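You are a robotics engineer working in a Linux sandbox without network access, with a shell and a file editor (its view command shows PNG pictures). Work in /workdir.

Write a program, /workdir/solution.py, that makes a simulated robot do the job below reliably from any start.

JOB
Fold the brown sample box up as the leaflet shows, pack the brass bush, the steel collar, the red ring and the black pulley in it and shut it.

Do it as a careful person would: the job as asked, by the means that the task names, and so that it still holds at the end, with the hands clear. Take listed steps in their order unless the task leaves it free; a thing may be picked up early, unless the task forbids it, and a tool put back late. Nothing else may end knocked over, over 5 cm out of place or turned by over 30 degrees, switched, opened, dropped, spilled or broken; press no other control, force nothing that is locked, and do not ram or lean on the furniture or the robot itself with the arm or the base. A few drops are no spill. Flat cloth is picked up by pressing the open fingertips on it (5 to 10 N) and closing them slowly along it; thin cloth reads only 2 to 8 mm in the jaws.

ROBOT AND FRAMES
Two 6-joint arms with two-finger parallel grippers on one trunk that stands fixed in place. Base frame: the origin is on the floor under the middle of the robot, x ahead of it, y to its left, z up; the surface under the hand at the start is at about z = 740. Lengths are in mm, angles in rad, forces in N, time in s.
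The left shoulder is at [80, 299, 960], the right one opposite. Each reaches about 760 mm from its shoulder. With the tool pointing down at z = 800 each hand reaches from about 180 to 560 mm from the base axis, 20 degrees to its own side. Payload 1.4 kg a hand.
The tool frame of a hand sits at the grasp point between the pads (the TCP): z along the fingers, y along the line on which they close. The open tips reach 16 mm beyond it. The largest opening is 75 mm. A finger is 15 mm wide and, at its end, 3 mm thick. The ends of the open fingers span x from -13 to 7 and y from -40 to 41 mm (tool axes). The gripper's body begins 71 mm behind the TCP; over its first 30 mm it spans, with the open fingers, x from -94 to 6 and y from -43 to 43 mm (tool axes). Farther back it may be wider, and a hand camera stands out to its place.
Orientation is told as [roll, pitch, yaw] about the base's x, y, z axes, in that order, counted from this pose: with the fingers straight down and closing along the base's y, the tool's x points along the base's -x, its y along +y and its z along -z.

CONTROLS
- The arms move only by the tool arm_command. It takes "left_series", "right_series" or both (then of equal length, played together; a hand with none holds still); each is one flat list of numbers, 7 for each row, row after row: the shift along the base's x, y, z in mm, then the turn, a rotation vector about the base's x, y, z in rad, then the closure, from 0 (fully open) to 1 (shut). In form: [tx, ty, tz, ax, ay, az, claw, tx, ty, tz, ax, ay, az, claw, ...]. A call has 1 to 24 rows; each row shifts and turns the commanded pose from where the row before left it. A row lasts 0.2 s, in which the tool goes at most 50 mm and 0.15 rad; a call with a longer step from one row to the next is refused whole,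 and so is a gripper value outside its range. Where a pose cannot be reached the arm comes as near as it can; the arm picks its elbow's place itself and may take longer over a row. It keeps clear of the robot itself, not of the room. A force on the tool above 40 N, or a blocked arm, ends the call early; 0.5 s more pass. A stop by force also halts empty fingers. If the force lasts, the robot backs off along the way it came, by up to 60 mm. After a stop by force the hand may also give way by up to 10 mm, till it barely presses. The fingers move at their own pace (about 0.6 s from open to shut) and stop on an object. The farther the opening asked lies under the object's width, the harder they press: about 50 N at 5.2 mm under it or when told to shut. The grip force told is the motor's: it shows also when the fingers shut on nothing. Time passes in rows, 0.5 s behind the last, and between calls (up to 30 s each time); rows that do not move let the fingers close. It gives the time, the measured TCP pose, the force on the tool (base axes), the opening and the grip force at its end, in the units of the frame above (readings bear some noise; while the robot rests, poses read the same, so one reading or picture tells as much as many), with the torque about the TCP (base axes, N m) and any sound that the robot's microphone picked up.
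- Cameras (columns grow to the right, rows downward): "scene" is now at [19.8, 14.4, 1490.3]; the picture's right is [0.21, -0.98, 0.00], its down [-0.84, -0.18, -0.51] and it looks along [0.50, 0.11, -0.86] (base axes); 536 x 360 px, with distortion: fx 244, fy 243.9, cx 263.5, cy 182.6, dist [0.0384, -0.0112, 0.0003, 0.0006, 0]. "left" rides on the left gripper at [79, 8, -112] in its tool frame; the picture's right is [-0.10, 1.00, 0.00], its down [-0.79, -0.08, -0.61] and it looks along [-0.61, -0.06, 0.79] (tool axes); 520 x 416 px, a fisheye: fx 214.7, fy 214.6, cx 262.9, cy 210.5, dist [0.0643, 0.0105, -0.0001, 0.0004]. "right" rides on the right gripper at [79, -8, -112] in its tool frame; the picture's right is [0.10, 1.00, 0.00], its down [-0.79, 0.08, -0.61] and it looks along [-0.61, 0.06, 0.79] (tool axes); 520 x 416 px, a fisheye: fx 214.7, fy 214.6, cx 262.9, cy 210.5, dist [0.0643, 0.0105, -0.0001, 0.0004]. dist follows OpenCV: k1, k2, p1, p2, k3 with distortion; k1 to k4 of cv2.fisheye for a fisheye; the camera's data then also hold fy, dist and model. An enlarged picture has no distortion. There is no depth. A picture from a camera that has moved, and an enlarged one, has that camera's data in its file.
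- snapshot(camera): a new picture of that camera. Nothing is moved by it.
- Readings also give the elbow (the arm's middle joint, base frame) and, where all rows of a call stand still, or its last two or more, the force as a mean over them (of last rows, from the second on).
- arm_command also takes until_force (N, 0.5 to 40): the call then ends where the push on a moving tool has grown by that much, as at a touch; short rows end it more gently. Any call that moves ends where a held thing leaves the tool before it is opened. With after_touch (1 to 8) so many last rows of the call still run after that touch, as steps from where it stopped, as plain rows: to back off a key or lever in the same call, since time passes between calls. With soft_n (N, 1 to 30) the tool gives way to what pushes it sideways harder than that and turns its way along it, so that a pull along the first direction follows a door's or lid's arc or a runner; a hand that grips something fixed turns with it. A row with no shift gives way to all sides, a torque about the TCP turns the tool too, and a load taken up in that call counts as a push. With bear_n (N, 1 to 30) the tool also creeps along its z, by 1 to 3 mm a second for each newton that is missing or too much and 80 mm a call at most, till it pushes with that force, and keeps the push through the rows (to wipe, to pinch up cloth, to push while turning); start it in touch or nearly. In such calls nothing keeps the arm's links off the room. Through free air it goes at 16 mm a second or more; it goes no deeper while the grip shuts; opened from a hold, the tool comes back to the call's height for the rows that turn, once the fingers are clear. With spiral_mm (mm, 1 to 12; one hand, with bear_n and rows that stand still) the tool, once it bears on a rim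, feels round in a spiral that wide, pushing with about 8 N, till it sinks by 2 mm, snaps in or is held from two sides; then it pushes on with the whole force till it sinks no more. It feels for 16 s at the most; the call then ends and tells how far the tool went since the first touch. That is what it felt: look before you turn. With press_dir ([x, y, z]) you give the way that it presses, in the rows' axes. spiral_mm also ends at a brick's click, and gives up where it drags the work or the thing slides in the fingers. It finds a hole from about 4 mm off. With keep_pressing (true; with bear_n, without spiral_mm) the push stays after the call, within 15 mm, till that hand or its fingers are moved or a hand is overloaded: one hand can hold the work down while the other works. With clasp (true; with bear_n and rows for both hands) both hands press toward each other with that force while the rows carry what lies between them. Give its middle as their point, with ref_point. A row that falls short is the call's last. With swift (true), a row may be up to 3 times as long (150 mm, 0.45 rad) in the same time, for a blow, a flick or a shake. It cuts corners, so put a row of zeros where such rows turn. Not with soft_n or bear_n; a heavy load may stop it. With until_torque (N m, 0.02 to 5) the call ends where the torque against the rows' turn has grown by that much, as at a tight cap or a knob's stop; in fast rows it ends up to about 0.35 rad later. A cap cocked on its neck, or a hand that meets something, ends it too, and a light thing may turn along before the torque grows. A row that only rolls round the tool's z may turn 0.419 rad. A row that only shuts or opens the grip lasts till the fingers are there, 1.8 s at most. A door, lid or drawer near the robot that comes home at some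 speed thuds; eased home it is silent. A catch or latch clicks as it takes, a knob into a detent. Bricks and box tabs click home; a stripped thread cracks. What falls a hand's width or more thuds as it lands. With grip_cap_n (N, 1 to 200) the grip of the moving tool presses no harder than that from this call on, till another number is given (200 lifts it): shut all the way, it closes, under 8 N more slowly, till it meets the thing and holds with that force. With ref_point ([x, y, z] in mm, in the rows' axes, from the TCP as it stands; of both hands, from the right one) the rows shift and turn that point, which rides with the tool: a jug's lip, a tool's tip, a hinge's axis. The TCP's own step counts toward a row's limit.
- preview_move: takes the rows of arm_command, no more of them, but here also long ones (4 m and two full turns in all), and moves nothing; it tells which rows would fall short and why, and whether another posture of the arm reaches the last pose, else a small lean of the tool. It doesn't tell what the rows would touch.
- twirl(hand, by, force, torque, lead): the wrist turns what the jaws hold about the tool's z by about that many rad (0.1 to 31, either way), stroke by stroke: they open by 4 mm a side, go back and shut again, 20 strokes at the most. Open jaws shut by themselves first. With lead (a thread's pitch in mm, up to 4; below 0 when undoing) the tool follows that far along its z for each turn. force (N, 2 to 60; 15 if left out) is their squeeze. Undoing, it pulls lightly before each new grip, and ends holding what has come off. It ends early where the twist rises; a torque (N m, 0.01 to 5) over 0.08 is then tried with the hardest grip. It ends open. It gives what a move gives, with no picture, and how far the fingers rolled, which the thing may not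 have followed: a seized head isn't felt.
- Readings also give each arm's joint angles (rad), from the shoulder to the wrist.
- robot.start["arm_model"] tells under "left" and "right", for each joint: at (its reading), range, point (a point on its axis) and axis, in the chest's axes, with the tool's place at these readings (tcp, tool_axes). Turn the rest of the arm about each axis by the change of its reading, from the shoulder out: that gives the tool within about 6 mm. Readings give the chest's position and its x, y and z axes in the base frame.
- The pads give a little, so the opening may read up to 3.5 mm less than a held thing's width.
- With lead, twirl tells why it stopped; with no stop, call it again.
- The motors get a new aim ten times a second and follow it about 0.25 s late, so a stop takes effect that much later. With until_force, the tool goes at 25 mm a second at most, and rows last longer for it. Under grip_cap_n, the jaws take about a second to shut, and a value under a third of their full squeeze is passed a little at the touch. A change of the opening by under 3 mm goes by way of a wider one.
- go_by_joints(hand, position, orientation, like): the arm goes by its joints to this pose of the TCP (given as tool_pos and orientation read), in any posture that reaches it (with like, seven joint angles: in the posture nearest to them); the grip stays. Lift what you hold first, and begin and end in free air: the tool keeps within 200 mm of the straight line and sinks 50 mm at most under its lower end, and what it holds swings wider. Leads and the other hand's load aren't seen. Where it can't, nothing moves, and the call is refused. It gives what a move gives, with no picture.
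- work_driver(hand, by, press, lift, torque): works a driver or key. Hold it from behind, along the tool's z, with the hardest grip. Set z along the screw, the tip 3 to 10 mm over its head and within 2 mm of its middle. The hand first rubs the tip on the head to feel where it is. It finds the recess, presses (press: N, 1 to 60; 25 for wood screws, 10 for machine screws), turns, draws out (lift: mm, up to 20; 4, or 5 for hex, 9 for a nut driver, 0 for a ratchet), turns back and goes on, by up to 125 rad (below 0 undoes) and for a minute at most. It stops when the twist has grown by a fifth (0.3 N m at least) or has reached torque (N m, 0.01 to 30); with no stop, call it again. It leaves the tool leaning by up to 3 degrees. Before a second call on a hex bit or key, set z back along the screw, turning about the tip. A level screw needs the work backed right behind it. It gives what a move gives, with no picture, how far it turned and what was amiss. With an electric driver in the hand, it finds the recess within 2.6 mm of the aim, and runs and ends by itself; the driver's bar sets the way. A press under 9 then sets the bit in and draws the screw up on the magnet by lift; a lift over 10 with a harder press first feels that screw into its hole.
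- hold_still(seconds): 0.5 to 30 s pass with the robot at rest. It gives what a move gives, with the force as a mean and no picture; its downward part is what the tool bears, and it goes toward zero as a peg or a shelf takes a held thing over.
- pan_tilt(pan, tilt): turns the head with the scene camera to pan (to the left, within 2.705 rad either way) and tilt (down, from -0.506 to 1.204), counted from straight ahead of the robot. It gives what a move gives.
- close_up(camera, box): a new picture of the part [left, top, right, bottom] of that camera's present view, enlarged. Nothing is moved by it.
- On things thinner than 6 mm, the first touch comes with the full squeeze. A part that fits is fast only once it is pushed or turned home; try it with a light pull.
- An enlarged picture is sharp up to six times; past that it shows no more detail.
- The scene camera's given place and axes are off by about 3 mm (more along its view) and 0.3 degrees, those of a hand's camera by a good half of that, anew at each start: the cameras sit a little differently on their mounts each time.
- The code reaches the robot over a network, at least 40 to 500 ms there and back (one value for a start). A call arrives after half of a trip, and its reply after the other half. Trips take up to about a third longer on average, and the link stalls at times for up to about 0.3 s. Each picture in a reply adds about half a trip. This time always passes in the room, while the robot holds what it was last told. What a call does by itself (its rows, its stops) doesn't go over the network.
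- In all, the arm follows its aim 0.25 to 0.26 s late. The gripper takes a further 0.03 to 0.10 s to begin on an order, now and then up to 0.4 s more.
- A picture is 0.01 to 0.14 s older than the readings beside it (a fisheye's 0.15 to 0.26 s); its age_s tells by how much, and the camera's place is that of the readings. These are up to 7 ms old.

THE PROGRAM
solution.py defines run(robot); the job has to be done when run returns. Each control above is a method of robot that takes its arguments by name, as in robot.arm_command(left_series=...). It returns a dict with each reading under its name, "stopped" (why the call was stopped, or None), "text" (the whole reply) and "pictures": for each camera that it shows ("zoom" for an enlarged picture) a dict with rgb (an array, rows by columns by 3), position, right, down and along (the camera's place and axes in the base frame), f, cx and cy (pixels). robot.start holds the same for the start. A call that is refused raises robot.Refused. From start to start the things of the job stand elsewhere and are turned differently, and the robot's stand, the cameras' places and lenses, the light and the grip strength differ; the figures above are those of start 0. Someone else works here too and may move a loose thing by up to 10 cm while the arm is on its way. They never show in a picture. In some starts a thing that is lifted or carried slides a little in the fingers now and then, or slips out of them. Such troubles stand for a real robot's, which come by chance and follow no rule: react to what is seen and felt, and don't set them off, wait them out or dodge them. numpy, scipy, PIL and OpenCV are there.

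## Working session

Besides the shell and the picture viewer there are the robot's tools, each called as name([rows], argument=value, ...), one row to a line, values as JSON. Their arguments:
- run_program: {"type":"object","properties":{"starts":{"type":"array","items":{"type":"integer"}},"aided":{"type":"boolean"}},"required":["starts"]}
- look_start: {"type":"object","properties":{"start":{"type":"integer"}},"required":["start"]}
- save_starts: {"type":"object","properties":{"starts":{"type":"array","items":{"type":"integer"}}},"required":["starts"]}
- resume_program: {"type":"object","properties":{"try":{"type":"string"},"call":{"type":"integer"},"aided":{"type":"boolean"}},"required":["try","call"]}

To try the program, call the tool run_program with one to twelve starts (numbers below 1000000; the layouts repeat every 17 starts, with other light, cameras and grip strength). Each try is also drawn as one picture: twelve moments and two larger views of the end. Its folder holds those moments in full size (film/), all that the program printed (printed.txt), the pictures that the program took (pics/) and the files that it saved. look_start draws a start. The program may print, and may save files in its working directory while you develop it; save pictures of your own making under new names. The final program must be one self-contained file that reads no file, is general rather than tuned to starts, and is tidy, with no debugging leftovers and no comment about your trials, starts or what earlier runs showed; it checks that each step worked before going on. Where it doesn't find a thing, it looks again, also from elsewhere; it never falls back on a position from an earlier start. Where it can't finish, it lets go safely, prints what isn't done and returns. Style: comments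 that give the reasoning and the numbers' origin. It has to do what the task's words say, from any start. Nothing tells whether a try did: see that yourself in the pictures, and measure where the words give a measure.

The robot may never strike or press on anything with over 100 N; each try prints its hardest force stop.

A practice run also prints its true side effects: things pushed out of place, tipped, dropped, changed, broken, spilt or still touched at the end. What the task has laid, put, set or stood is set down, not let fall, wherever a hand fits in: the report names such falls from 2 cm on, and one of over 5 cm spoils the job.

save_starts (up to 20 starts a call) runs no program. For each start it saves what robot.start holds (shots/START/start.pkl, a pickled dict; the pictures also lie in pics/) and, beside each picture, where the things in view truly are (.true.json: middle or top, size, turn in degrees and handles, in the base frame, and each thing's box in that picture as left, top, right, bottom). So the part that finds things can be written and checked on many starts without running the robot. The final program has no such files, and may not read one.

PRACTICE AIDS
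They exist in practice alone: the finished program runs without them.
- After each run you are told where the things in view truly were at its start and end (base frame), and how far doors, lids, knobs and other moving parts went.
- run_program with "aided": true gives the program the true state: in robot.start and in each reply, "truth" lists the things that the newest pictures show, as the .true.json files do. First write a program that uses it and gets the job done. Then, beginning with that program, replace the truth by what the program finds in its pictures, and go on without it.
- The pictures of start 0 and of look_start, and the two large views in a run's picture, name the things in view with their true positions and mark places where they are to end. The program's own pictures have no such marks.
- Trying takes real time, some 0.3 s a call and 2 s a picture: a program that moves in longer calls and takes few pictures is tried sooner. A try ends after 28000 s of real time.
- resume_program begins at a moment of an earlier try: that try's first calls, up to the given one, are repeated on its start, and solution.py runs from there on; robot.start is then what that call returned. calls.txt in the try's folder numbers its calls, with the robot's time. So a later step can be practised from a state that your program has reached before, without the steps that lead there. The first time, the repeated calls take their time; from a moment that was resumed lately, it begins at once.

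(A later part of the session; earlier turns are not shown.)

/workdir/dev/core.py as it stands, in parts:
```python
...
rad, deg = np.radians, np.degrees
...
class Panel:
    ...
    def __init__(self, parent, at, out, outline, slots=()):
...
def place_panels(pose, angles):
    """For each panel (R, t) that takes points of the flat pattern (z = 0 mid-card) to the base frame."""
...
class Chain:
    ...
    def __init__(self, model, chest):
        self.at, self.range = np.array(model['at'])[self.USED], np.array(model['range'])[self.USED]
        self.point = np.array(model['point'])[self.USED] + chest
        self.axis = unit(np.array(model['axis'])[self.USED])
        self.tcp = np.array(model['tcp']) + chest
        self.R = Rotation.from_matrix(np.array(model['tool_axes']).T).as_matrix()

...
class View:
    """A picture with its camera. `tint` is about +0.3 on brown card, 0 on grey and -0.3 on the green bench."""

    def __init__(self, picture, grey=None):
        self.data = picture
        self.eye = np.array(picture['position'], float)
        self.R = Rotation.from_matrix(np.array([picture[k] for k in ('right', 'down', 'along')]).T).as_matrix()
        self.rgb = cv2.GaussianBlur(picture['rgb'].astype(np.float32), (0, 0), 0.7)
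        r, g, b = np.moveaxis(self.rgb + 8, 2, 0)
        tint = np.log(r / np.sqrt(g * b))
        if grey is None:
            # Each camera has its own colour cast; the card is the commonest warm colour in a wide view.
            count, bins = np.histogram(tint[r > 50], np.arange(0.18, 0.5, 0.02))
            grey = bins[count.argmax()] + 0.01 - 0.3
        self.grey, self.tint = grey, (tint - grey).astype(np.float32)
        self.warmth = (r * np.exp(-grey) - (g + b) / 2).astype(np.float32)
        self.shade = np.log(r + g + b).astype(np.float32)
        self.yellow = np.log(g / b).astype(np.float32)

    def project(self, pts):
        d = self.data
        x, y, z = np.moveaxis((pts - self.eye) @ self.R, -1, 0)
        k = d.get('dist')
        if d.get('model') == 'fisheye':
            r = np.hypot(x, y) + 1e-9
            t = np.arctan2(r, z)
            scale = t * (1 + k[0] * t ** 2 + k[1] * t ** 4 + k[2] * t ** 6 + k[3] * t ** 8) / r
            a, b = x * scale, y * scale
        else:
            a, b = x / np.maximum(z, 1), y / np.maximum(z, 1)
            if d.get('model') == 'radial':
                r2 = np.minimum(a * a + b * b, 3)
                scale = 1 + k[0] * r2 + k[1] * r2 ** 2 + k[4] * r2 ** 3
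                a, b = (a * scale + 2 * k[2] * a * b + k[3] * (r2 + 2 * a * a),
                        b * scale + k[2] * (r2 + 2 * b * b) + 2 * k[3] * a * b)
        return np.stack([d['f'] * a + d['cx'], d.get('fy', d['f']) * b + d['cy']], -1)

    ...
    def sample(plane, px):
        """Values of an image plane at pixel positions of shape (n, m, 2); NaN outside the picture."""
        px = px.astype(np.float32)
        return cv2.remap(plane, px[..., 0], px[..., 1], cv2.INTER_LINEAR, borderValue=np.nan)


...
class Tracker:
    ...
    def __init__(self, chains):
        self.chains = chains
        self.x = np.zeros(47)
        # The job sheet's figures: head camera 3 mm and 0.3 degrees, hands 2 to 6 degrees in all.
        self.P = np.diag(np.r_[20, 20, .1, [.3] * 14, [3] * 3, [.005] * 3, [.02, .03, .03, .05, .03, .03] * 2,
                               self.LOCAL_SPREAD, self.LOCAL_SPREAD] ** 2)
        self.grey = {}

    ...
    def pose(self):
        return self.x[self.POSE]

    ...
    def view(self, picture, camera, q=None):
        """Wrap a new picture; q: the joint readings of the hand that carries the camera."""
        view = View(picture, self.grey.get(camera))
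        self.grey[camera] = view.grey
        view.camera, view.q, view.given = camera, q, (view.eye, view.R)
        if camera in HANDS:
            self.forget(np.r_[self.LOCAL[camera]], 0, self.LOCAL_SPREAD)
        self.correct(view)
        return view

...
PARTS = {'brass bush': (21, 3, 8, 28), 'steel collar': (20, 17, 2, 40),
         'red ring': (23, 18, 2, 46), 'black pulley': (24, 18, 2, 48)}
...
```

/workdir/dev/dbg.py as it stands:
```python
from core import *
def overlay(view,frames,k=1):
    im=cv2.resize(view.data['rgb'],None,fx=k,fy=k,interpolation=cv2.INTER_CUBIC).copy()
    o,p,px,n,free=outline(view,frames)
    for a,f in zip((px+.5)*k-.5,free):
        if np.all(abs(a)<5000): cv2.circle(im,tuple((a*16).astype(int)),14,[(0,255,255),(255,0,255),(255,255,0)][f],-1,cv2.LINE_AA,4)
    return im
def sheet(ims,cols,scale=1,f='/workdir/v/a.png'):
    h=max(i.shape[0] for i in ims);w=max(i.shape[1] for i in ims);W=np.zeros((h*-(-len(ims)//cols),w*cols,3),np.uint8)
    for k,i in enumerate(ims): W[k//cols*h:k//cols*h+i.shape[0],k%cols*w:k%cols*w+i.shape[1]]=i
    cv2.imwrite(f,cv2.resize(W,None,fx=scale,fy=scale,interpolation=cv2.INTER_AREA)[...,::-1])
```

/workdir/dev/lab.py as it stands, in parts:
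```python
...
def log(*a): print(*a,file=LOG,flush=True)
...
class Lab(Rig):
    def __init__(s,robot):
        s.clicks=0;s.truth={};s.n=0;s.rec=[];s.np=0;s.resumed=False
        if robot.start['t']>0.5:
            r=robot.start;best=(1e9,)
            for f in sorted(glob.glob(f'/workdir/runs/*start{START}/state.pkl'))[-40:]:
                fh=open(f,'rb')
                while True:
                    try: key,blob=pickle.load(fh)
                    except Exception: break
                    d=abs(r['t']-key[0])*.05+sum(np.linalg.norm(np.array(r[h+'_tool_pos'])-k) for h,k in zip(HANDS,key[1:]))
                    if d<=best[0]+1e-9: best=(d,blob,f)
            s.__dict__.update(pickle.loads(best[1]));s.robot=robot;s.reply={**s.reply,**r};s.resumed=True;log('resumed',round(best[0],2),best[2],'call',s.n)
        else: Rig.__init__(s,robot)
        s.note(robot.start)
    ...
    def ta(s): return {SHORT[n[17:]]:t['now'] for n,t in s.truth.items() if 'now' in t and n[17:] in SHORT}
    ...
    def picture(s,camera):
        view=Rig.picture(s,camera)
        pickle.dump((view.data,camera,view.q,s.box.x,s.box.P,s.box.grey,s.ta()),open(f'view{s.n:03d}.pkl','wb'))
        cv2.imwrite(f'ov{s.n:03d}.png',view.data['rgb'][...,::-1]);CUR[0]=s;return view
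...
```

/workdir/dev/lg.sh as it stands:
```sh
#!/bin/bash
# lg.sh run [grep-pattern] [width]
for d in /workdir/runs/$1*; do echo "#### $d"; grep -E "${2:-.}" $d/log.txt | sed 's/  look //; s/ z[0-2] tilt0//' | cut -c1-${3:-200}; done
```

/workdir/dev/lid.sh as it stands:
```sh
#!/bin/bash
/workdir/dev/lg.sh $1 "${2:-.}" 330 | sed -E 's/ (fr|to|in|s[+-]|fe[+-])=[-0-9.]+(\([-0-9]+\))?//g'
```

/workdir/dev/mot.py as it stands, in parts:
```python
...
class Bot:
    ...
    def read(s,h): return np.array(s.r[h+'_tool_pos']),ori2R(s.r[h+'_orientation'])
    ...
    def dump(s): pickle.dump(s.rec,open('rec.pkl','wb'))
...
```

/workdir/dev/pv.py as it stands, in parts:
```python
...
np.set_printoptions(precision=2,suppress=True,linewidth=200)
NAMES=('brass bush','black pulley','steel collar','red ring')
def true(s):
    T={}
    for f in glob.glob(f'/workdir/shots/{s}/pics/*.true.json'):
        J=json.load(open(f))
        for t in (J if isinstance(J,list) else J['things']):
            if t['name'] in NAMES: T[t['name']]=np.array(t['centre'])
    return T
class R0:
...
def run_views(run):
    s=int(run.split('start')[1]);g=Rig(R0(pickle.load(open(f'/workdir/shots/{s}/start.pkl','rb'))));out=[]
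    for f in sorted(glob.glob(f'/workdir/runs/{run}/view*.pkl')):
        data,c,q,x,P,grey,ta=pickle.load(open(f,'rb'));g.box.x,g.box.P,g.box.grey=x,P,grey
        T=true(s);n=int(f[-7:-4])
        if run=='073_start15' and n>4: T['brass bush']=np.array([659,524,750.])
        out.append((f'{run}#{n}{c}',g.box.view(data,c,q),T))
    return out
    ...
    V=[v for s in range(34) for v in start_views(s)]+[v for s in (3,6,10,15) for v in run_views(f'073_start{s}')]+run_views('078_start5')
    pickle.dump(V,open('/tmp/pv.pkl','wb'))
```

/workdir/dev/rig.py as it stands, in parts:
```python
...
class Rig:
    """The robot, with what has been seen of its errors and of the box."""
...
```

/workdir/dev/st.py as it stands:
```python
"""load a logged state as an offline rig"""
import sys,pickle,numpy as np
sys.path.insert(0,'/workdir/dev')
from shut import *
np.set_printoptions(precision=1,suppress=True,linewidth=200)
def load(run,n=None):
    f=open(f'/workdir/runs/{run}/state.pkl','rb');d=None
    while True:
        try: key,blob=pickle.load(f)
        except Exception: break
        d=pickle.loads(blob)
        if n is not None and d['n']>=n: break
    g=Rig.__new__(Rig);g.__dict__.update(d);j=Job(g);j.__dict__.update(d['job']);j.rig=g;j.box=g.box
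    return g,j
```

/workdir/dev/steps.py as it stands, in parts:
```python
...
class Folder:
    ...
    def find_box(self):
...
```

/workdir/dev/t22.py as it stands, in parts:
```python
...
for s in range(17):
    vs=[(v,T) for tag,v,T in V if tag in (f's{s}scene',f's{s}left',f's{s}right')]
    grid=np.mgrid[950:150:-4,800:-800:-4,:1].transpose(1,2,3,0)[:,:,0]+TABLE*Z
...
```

```bash
cd /workdir/dev; cat > t28.py <<'EOF'
from pv import *
V=pickle.load(open('/tmp/pv.pkl','rb'))
print([(t,round(v.grey,2)) for t,v,T in V if t[0]=='s' and 'scene' in t])
ims=[]
for n,tags in (('brass bush',(3,14,20,21,27,7,19,23,15,5)),('steel collar',(0,1,4,13,17,30,26,9,11,32))):
  for s in tags:
    t,v,T=[x for x in V if x[0]==f's{s}scene'][0]
    if n not in T: ims.append(np.zeros((160,160,3),np.uint8));continue
    x,y=v.project(T[n]*1.).round().astype(int);im=np.pad(v.data['rgb'],((20,20),(20,20),(0,0)))[y:y+40,x:x+40]
    im=cv2.resize(im,(160,160),interpolation=cv2.INTER_NEAREST).copy();cv2.putText(im,str(s),(2,14),0,.5,(255,255,0));ims.append(im)
top=np.vstack([np.hstack(ims[:10]),np.hstack(ims[10:])])
bot=np.hstack([[x for x in V if x[0]==f's{s}scene'][0][1].data['rgb'] for s in (28,31,15)])[:,:1600]
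cv2.imwrite('/workdir/v/a.png',np.vstack([top,bot])[...,::-1])
EOF
python3 t28.py
```

```text
[('s0scene', np.float64(0.09)), ('s1scene', np.float64(-0.01)), ('s2scene', np.float64(0.09)), ('s3scene', np.float64(0.01)), ('s4scene', np.float64(0.01)), ('s5scene', np.float64(0.03)), ('s6scene', np.float64(0.05)), ('s7scene', np.float64(-0.01)), ('s8scene', np.float64(0.05)), ('s9scene', np.float64(-0.03)), ('s10scene', np.float64(-0.05)), ('s11scene', np.float64(0.11)), ('s12scene', np.float64(0.05)), ('s13scene', np.float64(0.03)), ('s14scene', np.float64(0.07)), ('s15scene', np.float64(-0.01)), ('s16scene', np.float64(0.01)), ('s17scene', np.float64(0.05)), ('s18scene', np.float64(-0.03)), ('s19scene', np.float64(-0.09)), ('s20scene', np.float64(0.03)), ('s21scene', np.float64(0.03)), ('s22scene', np.float64(0.07)), ('s23scene', np.float64(0.05)), ('s24scene', np.float64(0.03)), ('s25scene', np.float64(0.05)), ('s26scene', np.float64(-0.05)), ('s27scene', np.float64(-0.05)), ('s28scene', np.float64(-0.11)), ('s29scene', np.float64(-0.01)), ('s30scene', np.float64(0.03)), ('s31scene', np.float64(-0.11)), ('s32scene', np.float64(-0.01)), ('s33scene', np.float64(0.05))]
```

View /workdir/v/a.png

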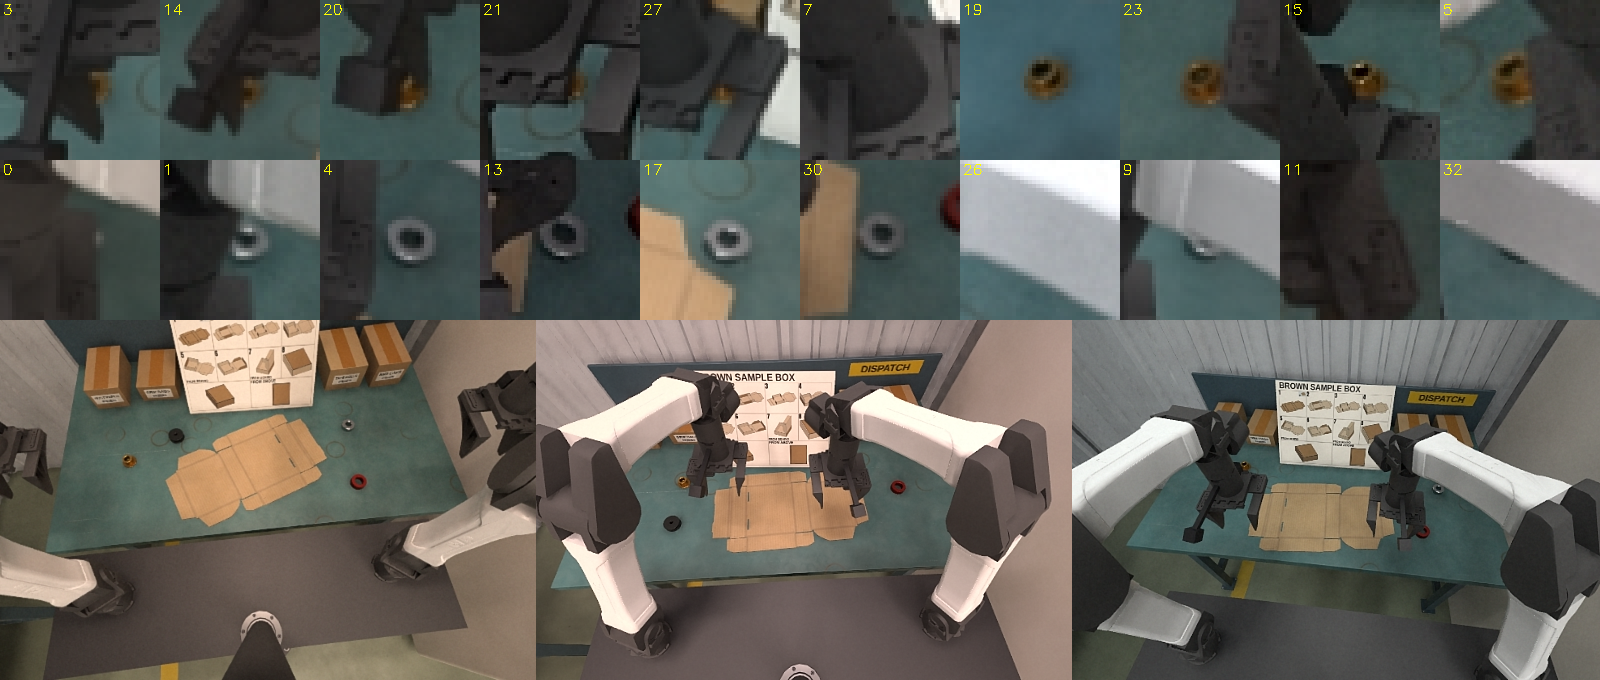

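```bash
cd /workdir/dev; cat > t29.py <<'EOF'
from pv import *
rows=[];D=[]
for s in range(34):
    st=pickle.load(open(f'/workdir/shots/{s}/start.pkl','rb'))
    J=json.load(open(f'/workdir/shots/{s}/pics/000_scene.true.json'));J=J if isinstance(J,list) else J['things']
    b=[t for t in J if t['name']=='brown sample box'][0];pose=(*b['centre'][:2],rad(b['yaw']))
    fr=place_panels(pose,{n:0 for n in HINGES});pts=np.concatenate([PANELS[n].face@R.T+t for n,(R,t) in fr.items()])
    ben=np.mgrid[330:520:10,-400:400:10,740:741].reshape(3,-1).T
    o=f'{s:2d}'
    for c in ('scene','left','right'):
        v=View(st['pictures'][c],0)
        def smp(p): return [v.sample(pl,v.project(p)[None])[0] for pl in (v.tint,v.yellow,v.shade)]
        t,y,sh=smp(pts);k=t>np.nanpercentile(t,60)-0.04
        t2,y2,sh2=smp(ben);k2=t2<np.nanpercentile(t2,20)+0.05
        r=[np.median(t[k]),np.median(t2[k2]),np.median(y[k]),np.median(y2[k2])];rows.append(r);D.append((s,c,v.rgb,r,np.mean(k)))
        o+=' | %.2f %.2f d%.2f  y %.2f %.2f'%(r[0],r[1],r[0]-r[1],r[2],r[3])
    if s%3==1: print(o)
rows=np.array(rows);print(np.nanmin(rows,0),np.nanmax(rows,0));d=rows[:,0]-rows[:,1];print(np.nanpercentile(d,[0,2,10,50,90,98,100]));d=rows[:,2]-rows[:,3];print(np.nanpercentile(d,[0,2,10,50,90,98,100]))
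pickle.dump(D,open('/tmp/col.pkl','wb'))
EOF
python3 t29.py 2>&1 | grep -v Warn
```

```text
 1 | 0.29 -0.28 d0.57  y 0.26 0.01 | 0.25 -0.31 d0.56  y 0.24 -0.01 | 0.24 -0.34 d0.58  y 0.23 -0.02
 4 | 0.31 -0.24 d0.56  y 0.26 0.00 | 0.27 -0.27 d0.54  y 0.25 -0.00 | 0.35 -0.23 d0.58  y 0.29 0.04
 7 | 0.30 -0.27 d0.57  y 0.26 0.00 | 0.36 -0.21 d0.57  y 0.29 0.03 | 0.31 -0.27 d0.59  y 0.27 0.01
10 | 0.25 -0.31 d0.56  y 0.24 -0.01 | 0.26 -0.32 d0.58  y 0.22 -0.03 | 0.24 -0.33 d0.57  y 0.22 -0.03
13 | 0.33 -0.25 d0.58  y 0.23 -0.02 | 0.28 -0.28 d0.57  y 0.20 -0.05 | 0.32 -0.27 d0.59  y 0.23 -0.02
16 | 0.31 -0.25 d0.57  y 0.26 0.01 | 0.26 -0.33 d0.58  y 0.22 -0.03 | 0.29 -0.28 d0.57  y 0.25 -0.01
19 | 0.21 -0.36 d0.57  y 0.18 -0.07 | 0.23 -0.36 d0.58  y 0.19 -0.06 | 0.22 -0.35 d0.57  y 0.19 -0.07
22 | 0.37 -0.21 d0.58  y 0.27 0.01 | 0.33 -0.25 d0.58  y 0.27 0.02 | 0.35 -0.24 d0.60  y 0.27 0.02
25 | 0.34 -0.20 d0.55  y 0.29 0.04 | 0.34 -0.23 d0.57  y 0.30 0.04 | 0.29 -0.29 d0.57  y 0.26 0.01
28 | 0.46 -0.11 d0.57  y 0.36 0.11 | 0.38 -0.16 d0.55  y 0.31 0.07 | 0.34 -0.24 d0.57  y 0.28 0.03
31 | 0.43 -0.13 d0.57  y 0.30 0.04 | 0.30 -0.27 d0.57  y 0.23 -0.03 | 0.22 -0.36 d0.59  y 0.17 -0.08
[ 0.21 -0.36  0.17 -0.08] [ 0.46 -0.11  0.36  0.11]
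[0.52 0.54 0.55 0.57 0.59 0.6  0.6 ]
[0.23 0.24 0.24 0.25 0.26 0.26 0.26]
```

```bash
cd /workdir/dev; python3 - <<'EOF'
s=open('core.py').read()
a=s.index("    def __init__(self, picture, grey=None):");b=s.index("    def project(self, pts):")
s=s[:a]+'''    def __init__(self, picture, cast=None):
        self.data = picture
        self.eye = np.array(picture['position'], float)
        self.R = Rotation.from_matrix(np.array([picture[k] for k in ('right', 'down', 'along')]).T).as_matrix()
        self.rgb = cv2.GaussianBlur(picture['rgb'].astype(np.float32), (0, 0), 0.7)
        r, g, b = np.moveaxis(self.rgb + 8, 2, 0)
        tint, yellow = np.log(r / np.sqrt(g * b)), np.log(g / b)
        if cast is None:
            # Each camera has its own colour cast, but card always lies 0.57 in tint and 0.25 in yellow above
            # the bench: the commonest such pair of colours is those two.
            count = np.histogram2d(tint[g > 40], yellow[g > 40], (120, 80), [(-0.5, 0.7), (-0.25, 0.55)])[0]
            count = cv2.GaussianBlur(count, (0, 0), 1.5)
            pairs = count[:-57, :-25] * np.sqrt(count[57:, 25:])
            cast = np.array(np.unravel_index(pairs.argmax(), pairs.shape)) / 100 - [0.22, 0.255]
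        self.cast = cast
        self.tint, self.yellow = (tint - cast[0]).astype(np.float32), (yellow - cast[1]).astype(np.float32)
        self.warmth = (r * np.exp(-cast[0]) - (g + b) / 2).astype(np.float32)
        self.shade = np.log(r + g + b).astype(np.float32)

'''+s[b:]
s=s.replace("self.grey = {}","self.casts = {}").replace("View(picture, self.grey.get(camera))","View(picture, self.casts.get(camera))").replace("self.grey[camera] = view.grey","self.casts[camera] = view.cast")
open('core.py','w').write(s)
for f in ('lab.py','pv.py'):
    s=open(f).read().replace('box.grey','box.casts');open(f,'w').write(s)
s=open('lab.py').read()
s=s.replace("s.resumed=True;log(","s.resumed=True;s.box.__dict__.setdefault('casts',{c:np.array([v,0]) for c,v in s.box.__dict__.get('grey',{}).items()});log(")
s=s.replace("s.box.casts,s.ta()),","s.box.casts,{**s.ta(),**{n:s.truth[n] for n in PARTS if n in s.fresh}}),")
open('lab.py','w').write(s)
EOF
cat > t30.py <<'EOF'
from pv import *
D=pickle.load(open('/tmp/col.pkl','rb'));E=[]
for s,c,rgb,r,k in D:
    v=View(pickle.load(open(f'/workdir/shots/{s}/start.pkl','rb'))['pictures'][c]);e=np.array([r[0]-v.cast[0]-.3,r[2]-v.cast[1]-.26]);E.append(e)
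    if abs(e).max()>0.025: print(s,c,e,k)
print(np.mean(E,0),np.std(E,0))
for s in range(34):
    g=Rig(R0(pickle.load(open(f'/workdir/shots/{s}/start.pkl','rb'))));j=Folder(g);j.find_box()
    J=json.load(open(f'/workdir/shots/{s}/pics/000_scene.true.json'));J=J if isinstance(J,list) else J['things']
    b=[t for t in J if t['name']=='brown sample box'][0]
    print(s,g.box.pose[:2].round(),(g.box.pose[:2]-b['centre'][:2]).round(),round((deg(g.box.pose[2])-b['yaw']+180)%360-180,1),j.edge,j.ends,'maxang',round(abs(g.box.x[3:17]).max(),1),end=' || ' if s%2==0 else '\n')
EOF
python3 t30.py
```

```text
[-0.  0.] [0.01 0.  ]
0 [462. 148.] [-1.  5.] 0.4 216.0 [-432.  768.] maxang 0.1 || 1 [420.  84.] [-2. -1.] 0.1 252.0 [-536.  664.] maxang 0.0
2 [330. 169.] [-2. -1.] -0.6 192.0 [-448.  760.] maxang 0.0 || 3 [318.  76.] [-1. -2.] -0.1 194.0 [-536.  664.] maxang 0.0
4 [421. 137.] [ 1. -4.] 0.1 192.0 [-448.  768.] maxang 0.0 || 5 [ 456. -153.] [5. 2.] -0.2 254.0 [-584.  624.] maxang 0.0
6 [474. -97.] [2. 2.] -0.5 302.0 [-632.  568.] maxang 0.0 || 7 [398.  -5.] [-1.  1.] 0.0 210.0 [-632.  560.] maxang 0.1
8 [319. 217.] [ 2. -1.] 0.1 196.0 [-440.  760.] maxang 0.1 || 9 [444. 134.] [-1. -1.] 0.0 252.0 [-536.  672.] maxang 0.0
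10 [325. 169.] [-0. -2.] -0.2 198.0 [-488.  712.] maxang 0.1 || 11 [439. -64.] [0. 0.] -0.4 212.0 [-640.  560.] maxang 0.0
12 [491. 115.] [-1.  0.] -0.2 258.0 [-536.  664.] maxang 0.0 || 13 [441. 118.] [5. 0.] 0.6 214.0 [-488.  720.] maxang 0.0
14 [416.  74.] [-7.  2.] 0.2 206.0 [-536.  664.] maxang 0.0 || 15 [488. 171.] [ 3. -2.] 0.2 304.0 [-488.  712.] maxang 0.0
16 [339.  36.] [2. 2.] 0.1 200.0 [-640.  568.] maxang 0.1 || 17 [460. 140.] [-3. -3.] 0.3 212.0 [-448.  760.] maxang 0.0
18 [422.  85.] [0. 0.] 0.7 258.0 [-544.  664.] maxang 0.0 || 19 [337. 170.] [5. 0.] -0.9 202.0 [-440.  760.] maxang 0.0
20 [318.  76.] [-1. -2.] -0.2 194.0 [-536.  664.] maxang 0.0 || 21 [420. 141.] [-0. -0.] 0.3 190.0 [-440.  768.] maxang 0.1
22 [ 454. -152.] [3. 3.] 0.0 256.0 [-584.  616.] maxang 0.0 || 23 [476. -98.] [4. 1.] -0.3 304.0 [-640.  568.] maxang 0.1
24 [400.  -6.] [ 1. -0.] 0.2 214.0 [-640.  568.] maxang 0.0 || 25 [316. 217.] [-1. -1.] -0.3 192.0 [-440.  760.] maxang 0.0
26 [447. 137.] [2. 2.] 0.2 254.0 [-528.  664.] maxang 0.0 || 27 [325. 169.] [-0. -2.] -0.2 200.0 [-488.  712.] maxang 0.1
28 [440. -60.] [1. 4.] -0.4 214.0 [-640.  568.] maxang 0.0 || 29 [495. 110.] [ 3. -5.] -0.4 262.0 [-536.  656.] maxang 0.0
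30 [439. 118.] [ 3. -0.] 0.6 210.0 [-488.  720.] maxang 0.0 || 31 [417.  72.] [-6.  0.] 0.6 210.0 [-536.  664.] maxang 0.0
32 [489. 172.] [ 4. -1.] 0.2 308.0 [-480.  712.] maxang 0.0 || 33 [338.  34.] [1. 0.] -0.1 196.0 [-640.  560.] maxang 0.0
```

```bash
cd /workdir/dev; grep -n "casts\|offsets=0\|without" core.py | head; grep -n "def across" -A 12 steps.py; tail -48 shut.py
```

```text
154:    def inverse(self, p, R, q, offsets=0):
282:        self.casts = {}
315:        view = View(picture, self.casts.get(camera))
316:        self.casts[camera] = view.cast
445:def likeness(view, name, places, within, without):
447:    ground's so many without. Gives the share of the rim where both hold, and the mean step in colour there.
452:    outside = view.project(places[:, None] + (radius + without) * ROUND + far * 19 * Z)
112:    def across(self, hand, name, poses, along=0):
113-        """The way of standing over a crease that reaches all (outward, up, tilt) with the least pitch."""
114-        lengthwise = name[-1] in '+-'
115-        # At the front the fingers' broad backs have to clear the ears, which takes some pitch.
116-        for pitch in (0, 10, 20, 30, 38)[2 * (name == 'inner'):]:
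117-            how = dict(camera=self.own(hand) if lengthwise else -X, along=along, pitch=pitch)
118-            c = Crease(self.rig, name, **how)
119-            if self.rig.reaches(hand, [(c.point(r, z), c.tool(tilt)) for r, z, tilt in poses]):
120-                return how
121-        raise Trouble(f'the {hand} hand does not reach the {name}')
122-
123-    def bend(self, name):
124-        angles = self.box.angles
        self.believe(lid=(79, 4), flap=(92, 5))
        rig.look(lead)
        rig.move({rear: [self.astride(a, 15, 75, force) for a, force in ((84, 3), (90, 4), (90, 9))]}, step=5)
        rig.wait(2)
        self.let_go(rear)
        self.believe(lid=(90, 5), flap=(89, 2))
        rig.look(lead)
        self.park(*HANDS)

    def do(self):
        rig, lead = self.rig, None
        self.find_box()
        lead, rear, sides = self.lead, self.rear, (self.near, self.far)
        for step in STEPS:
            rig.say('== ' + step)
            getattr(self, step)()

    def bring(self):
        self.clear_bench()
        self.drag()
        self.park(self.rear)
        self.rig.look('scene')

    def sides(self):
        for k in (self.near, self.far):
            self.stand_up(self.lead, 'side' + k, 25)

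    def ears(self):
        self.hold_down(self.rear, 240)
        for ear in ('front ear', 'back ear'):
            for k in (self.far, self.near):
                self.fold_ear(self.lead, ear + k)

    def wings(self):
        self.let_go(self.rear)
        self.park(*HANDS)
        for k in (self.near, self.far):
            self.stand_up(self.rear, 'wing' + k)
        self.stand_up(self.rear, 'flap', 30)

    def fill(self):
        self.survey(PARTS)
        self.pack()
        self.park(*HANDS)


STEPS = ['bring', 'sides', 'ears', 'raise_front', 'roll_in', 'wings', 'lift_lid', 'raise_back', 'centre_box', 'fill',
         'lid_over', 'tuck_wings', 'tuck_flap']
```

```bash
cd /workdir; dev/lg.sh 078_start2 . 260 | awk '/== raise_front/,/== wings/' | sed -E 's/ M \[[^]]*\]//; s/ be[+-]=[-0-9.]+(\([-0-9]+\))?//g' | cut -c1-170; dev/lid.sh 078_start2 | awk '/== lift_lid/,/== fill/' | sed -E 's/ M \[[^]]*\]//' | cut -c1-170;  dev/lid.sh 078_start2 | awk '/== lid_over/,/END/' | sed -E 's/ M \[[^]]*\]//' | cut -c1-170
```

```text
  !! 216 == raise_front
left 0.98 137 d0 #218 t359 box 380,122,179 (true 384,126,180) s+=80(78) fe+=77(77) s-=78(78) fe-=77(77)
    223 shut inner w72.7 g6 F [-1.6 -0.2 21.1] 
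    225 shut inner w65.4 g6 F [ 0.4 -0.5 19.1] 
    227 held inner w47.7 g9 F [ 1.   1.1 20.2] to=29.0 in=13.9
left 0.96 142 d0 #231 t382 box 381,123,179 (true 384,126,180) to=2(10) in=11(1) s+=79(78) fe+=77(77) s-=78(78) fe-=77(77)
left 0.96 139 d0 #233 t384 box 381,124,179 (true 384,126,180) to=2(10) in=11(1) s+=79(78) fe+=77(77) s-=77(78) fe-=77(77)
    238 shut inner w52.8 g7 F [-0.6  0.1 14.7] to=9.6
    240 held inner w46.3 g10 F [-1.6  0.3 14.6] to=29.7 in=27.1
left 0.95 141 d0 #244 t403 box 382,124,179 (true 384,126,180) to=3(9) in=17(9) s+=79(78) fe+=77(77) s-=77(78) fe-=77(77)
left 0.93 168 d133 #246 t407 box 381,124,179 (true 384,126,180) to=3(9) in=15(9) s+=78(78) fe+=77(77) s-=77(78) fe-=76(77)
   > 249 stopped in row 6 (left hand): the held thing left the tool; the commanded pose is now the measured one
    251 caught inner w3.6 g3 F [ 1.  -0.8  0. ] fr=2.8 to=20.0 in=17.6
    252 pinched inner w2.1 g52 F [ 2.  -0.3  0.7] fr=2.6 to=20.8 in=19.4
    253 up r32 front w2.0 g52 F [-3.9  3.7  0.8] fr=77.7 to=18.2 fe+=85.6 in=13.4 fe-=85.5 s-=74.1
    256 top front w2.1 g52 F [-2.8  7.7  7.8] fr=33.4 to=84.9 fe+=77.4 in=20.7 fe-=76.8 s-=74.1
left 0.96 219 d0 #261 t438 box 380,122,179 (true 385,124,179) fr=34(38) to=54(48) in=11(12) s+=77(78) fe+=76(77) s-=77(74) fe-=76(77)
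  !! 261 == roll_in
left 0.98 180 d0 #263 t442 box 380,121,179 (true 385,124,179) fr=35(38) to=51(48) in=11(12) s+=77(78) fe+=76(77) s-=77(74) fe-=77(77)
    264 [-21.  62.  -2.  -4.] [-18.  59.] front w61.5 g0 F [0.4 2.3 2.3] fr=87.3 to=59.1 fe+=108.1 in=13.4 s+=75.4 fe-=108.3
    265 [-34  55  -2  -5] [-26.  55.] front w61.5 g0 F [1.1 5.4 7.7] fr=94.7 to=58.7 fe+=119.1 in=13.4 s+=78.7 fe-=119.3
    266 [-34  52   0 -15] [-24.  52.] front w61.9 g2 F [-0.2  3.1 15.2] fr=94.6 to=59.5 fe+=119.9 in=14.6 s+=79.3 fe-=120.0
    267 [-14  48   2 -15] [-12.  44.] front w62.2 g4 F [-1.2 -1.2 10.3] fr=82.8 to=86.3 fe+=109.5 in=19.3 s+=91.8 fe-=109.9
    268 [-35  52  -2  -5] [-34.  47.] front w61.5 g0 F [-0.6  1.1  1.9] fr=90.6 to=78.0 fe+=98.5 in=18.4 s+=87.9 fe-=93.5
    269 [-35  52   0 -10] [-27.  37.] front w61.7 g1 F [ 0.3 -0.3  4.6] fr=87.1 to=93.0 fe+=89.7 in=22.0 s+=89.3 fe-=89.4
    270 [-33.  32.   0.  -4.] [-34.  30.] front w48.9 g0 F [-2.5  1.4  3.8] fr=87.9 to=96.9 fe+=90.0 in=24.3 s+=90.0 fe-=90.0 s-=90.0
    271 [-29.  27.   0.  -4.] [-32.  29.] front w37.8 g0 F [-1.8  0.1  5. ] fr=87.8 to=97.1 fe+=89.6 in=28.4 s+=90.1 fe-=89.6 s-=90.1
    272 [-25.  23.   0.  -4.] [-27.  28.] front w30.7 g4 F [-2.4  0.3  5.2] fr=88.7 to=97.7 fe+=89.5 in=34.7 s+=90.1 fe-=89.5 s-=90.2
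   > 273 stopped in row 2 (left hand): the held thing left the tool; the commanded pose is now the measured one
   > 274 stopped in row 2 (left hand): the held thing left the tool; the commanded pose is now the measured one
    276 [-24  12   0  -4] [-25.  18.] front w28.0 g2 F [0.1 0.3 5.8] fr=88.5 to=97.5 fe+=89.5 in=50.9 s+=90.0 fe-=89.5 s-=90.0
    277 [-24.  12.   0.  -6.] [-25.  15.] front w27.9 g2 F [0.1 0.2 3.9] fr=88.6 to=97.4 fe+=89.5 in=53.5 s+=90.0 fe-=89.5 s-=90.0
    279 low [-9. 15.] front w8.5 g50 F [ 0.8 -1.1  2.1] fr=89.9 to=71.4 fe+=89.6 in=108.8 s+=88.4 fe-=89.6
    281 drag 8 14.5 front w8.8 g22 F [-1.3  1.7  7.9] fr=89.9 to=72.0 fe+=89.6 in=108.2 s+=88.4 fe-=89.6
    283 drag 20 13.2 front w9.0 g23 F [ 1.   0.3 18.1] fr=89.9 to=72.6 fe+=89.6 in=107.6 s+=88.4 fe-=89.6
    285 drag 26 12.4 front w9.0 g23 F [ 0.  -0.4 22.7] fr=89.9 to=75.0 fe+=89.6 in=105.3 s+=88.6 fe-=89.6
   > 287 heard: click, click
    287 drag 30 11.2 front w9.0 g23 F [ 0.9 -0.4 27. ] fr=89.9 to=79.9 fe+=89.6 in=100.5 s+=88.8 fe-=89.6
left 1.00 198 d0 #291 t481 box 382,115,179 (true 385,116,179) fr=88(90) to=80(80) in=100(99) s+=89(89) fe+=89(90) s-=90(90) fe-=90(90)
  !! 291 == wings
  !! 447 == lift_lid
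right 0.91 158 d133 #449 t750 box 405,99,173 (true 411,103,174) fl=80(79) be+=74(75) w+=79(79) be-=70(70) w-=80(79)
    452 caught flap w4.9 g0 F [0.9 0.4 0.5] fl=85.3
    453 pinched flap w2.1 g52 F [-0.4 -0.5  1.2] fl=89.9
left 0.97 94 d0 #456 t763 box 405,98,173 (true 410,102,174) fl=80(90) be+=74(75) w+=79(79) be-=70(70) w-=80(79)
    460 drawn lid w74.9 g0 F [ 0.8 -1.7  0.1] be+=129.6 be-=121.8 fl=89.6 w-=79.2 w+=78.6
    463 lift 3 lid w2.1 g52 F [ 0.6  0.3 -1.4] ba=3.0 be+=136.4 be-=117.9 fl=85.0 w-=79.2 li=2.4 w+=78.6
    464 lift 12 lid w2.1 g52 F [ 0.5  0.5 -0.9] ba=11.8 be+=136.7 be-=117.9 fl=77.3 w-=79.2 li=8.5 w+=78.6
    465 lift 22 lid w2.1 g52 F [-3.4 -1.7 -2.6] ba=21.7 be+=136.8 be-=117.9 fl=72.4 w-=79.2 li=11.3
    466 lift 33 lid w2.1 g52 F [-0.9 -0.6 -2.4] ba=32.9 be+=137.0 be-=117.8 fl=70.2 w-=79.2 li=11.6
right 0.99 135 d0 #471 t783 box 405,97,173 (true 411,101,174) ba=10(11) fl=80(79) be+=113(137) w+=80(79) be-=112(118) w-=80(79)
  !! 471 == raise_back
    474 up 23 lid w0.0 g39 F [ 0.2 -0.1 -1.6] ba=24.2 be+=137.1 be-=117.6 fl=78.9 w-=79.2 li=5.6 w+=78.6
    475 up 35 lid w0.0 g39 F [ 1.2 -1.4 -1.9] ba=33.5 be+=137.1 be-=117.6 fl=78.8 w-=79.2 li=9.7 w+=78.6
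    476 up 48 lid w0.0 g39 F [ 0.7 -0.7 -1.6] ba=44.6 be+=137.1 be-=117.5 fl=78.8 w-=79.2 li=10.9 w+=78.6
    479 swung lid w0.0 g38 F [ 2.5  1.1 10.2] ba=43.4 be+=85.0 be-=85.0 fl=78.5 li=9.8
    480 up 60 lid w0.0 g40 F [ 1.6 -0.6 -0.3] ba=55.9 be+=86.5 be-=86.5 fl=78.5 li=10.4 w+=78.6
    481 up 72 lid w0.0 g39 F [-1.5 -0.7 -0.4] ba=68.1 be+=87.7 be-=87.7 fl=78.5 li=10.4
    482 up 84 lid w0.0 g39 F [-1.4 -1.4 -0.5] ba=79.5 be+=88.7 be-=88.7 fl=78.5 li=10.4 w+=78.6
scene 0.99 234 d0 #486 t810 box 406,107,174 (true 412,110,174) ba=34(34) fl=79(78) be+=84(83) w+=79(79) be-=85(83) w-=80(79)
  !! 486 == centre_box
scene 0.99 243 d0 #490 t818 box 387,9,173 (true 393,13,175) ba=31(26) fl=79(78) be+=85(82) w+=79(78) be-=85(81) w-=81(79)
  !! 490 == fill
  !! 553 == lid_over
right 1.00 244 d0 #555 t922 box 386,8,174 (true 393,13,175) ba=25(26) fl=78(78) be+=83(82) w+=80(78) be-=84(81) w-=81(79)
left 1.00 164 d0 #557 t926 box 387,8,174 (true 393,13,175) ba=25(26) fl=78(78) be+=84(82) w+=80(78) be-=84(81) w-=80(79)
    560 pinched front w8.8 g52 F [ 0.4 -0.4  1.9]
    563 upright lid w0.0 g40 F [ 2.3 -0.9 -1. ] ba=90.2 fl=78.5 w-=79.1 li=8.2 w+=78.5
    564 twisted lid w0.0 g40 F [ 2.1 -0.4  0.8] ba=90.2 fl=78.5 w-=79.1 li=23.1 w+=78.5
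    565 open lid w75.0 g0 F [ 0.9 -0.9  1.5] ba=90.1 be+=90.0 fl=78.3 li=24.0 w+=78.5
right 0.94 139 d0 #566 t944 box 382,8,173 (true 392,12,174) ba=90(90) li=25(24) fl=78(78) be+=90(90) w+=81(78) be-=90(81) w-=80(79)
    567 astride lid w54.7 g0 F [-0.2 -1.1  1.2] ba=90.5 be+=90.0 fl=78.2 li=26.5 w+=90.9
    569 stop lid w54.7 g0 F [-0.3 -2.1  1.2] ba=90.5 be+=90.0 fl=78.2 li=32.1 w+=88.3
  !! 569 == tuck_wings
left 0.99 100 d0 #572 t953 box 387,6,173 (true 393,12,174) ba=90(90) li=32(32) fl=77(78) be+=90(90) w+=108(88) be-=90(90) w-=80(79)
    575 far wing lid w54.7 g0 F [-1.2 -1.4  0.4] ba=90.5 be+=90.0 be-=90.0 fl=78.2 w-=91.1 li=32.0 w+=87.6
    576 wings in lid w54.7 g0 F [-1.7 -2.3  1.2] ba=89.8 be+=90.0 be-=90.0 fl=78.2 w-=87.3 li=59.0 w+=86.5
left 0.96 168 d0 #578 t964 box 387,11,172 (true 394,15,172) ba=90(90) li=58(57) fl=77(78) be+=90(90) w+=88(86) be-=90(90) w-=89(86)
  !! 578 == tuck_flap
    580 pushed [0.5 1.6 0.9] lid w0.0 g39 F [1.  2.2 1.1] ba=90.3 be+=89.8 fl=105.3 w-=86.4 li=57.2 w+=86.4
    581 down [0.5 3.  0. ] lid w0.0 g38 F [0.8 1.2 0.2] ba=89.8 be+=89.6 fl=110.6 w-=86.8 li=68.2 w+=86.8
    582 down [ 0.4  3.6 -1.4] lid w0.0 g39 F [ 0.9  1.9 -0.8] ba=91.0 be+=90.0 fl=111.5 w-=87.0 li=72.8 w+=87.0
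    583 down [ 1.1  3.7 -2. ] lid w0.0 g39 F [ 0.8  0.9 -1. ] ba=91.0 be+=90.0 fl=107.9 w-=87.2 li=78.5 w+=87.2
left 1.00 166 d0 #585 t975 box 386,11,172 (true 394,15,172) ba=91(90) li=79(79) fl=92(97) be+=90(90) w+=88(87) be-=90(90) w-=89(87)
left 1.00 207 d0 #589 t982 box 385,11,172 (true 394,15,172) ba=91(90) li=86(92) fl=89(88) be+=90(90) w+=88(88) be-=90(90) w-=89(88)
END #590 t987 box 385,11,172 (true 394,15,172) ba=91(90) li=86(92) fl=89(88) be+=90(90) w+=88(88) be-=90(90) w-=89(88)
```

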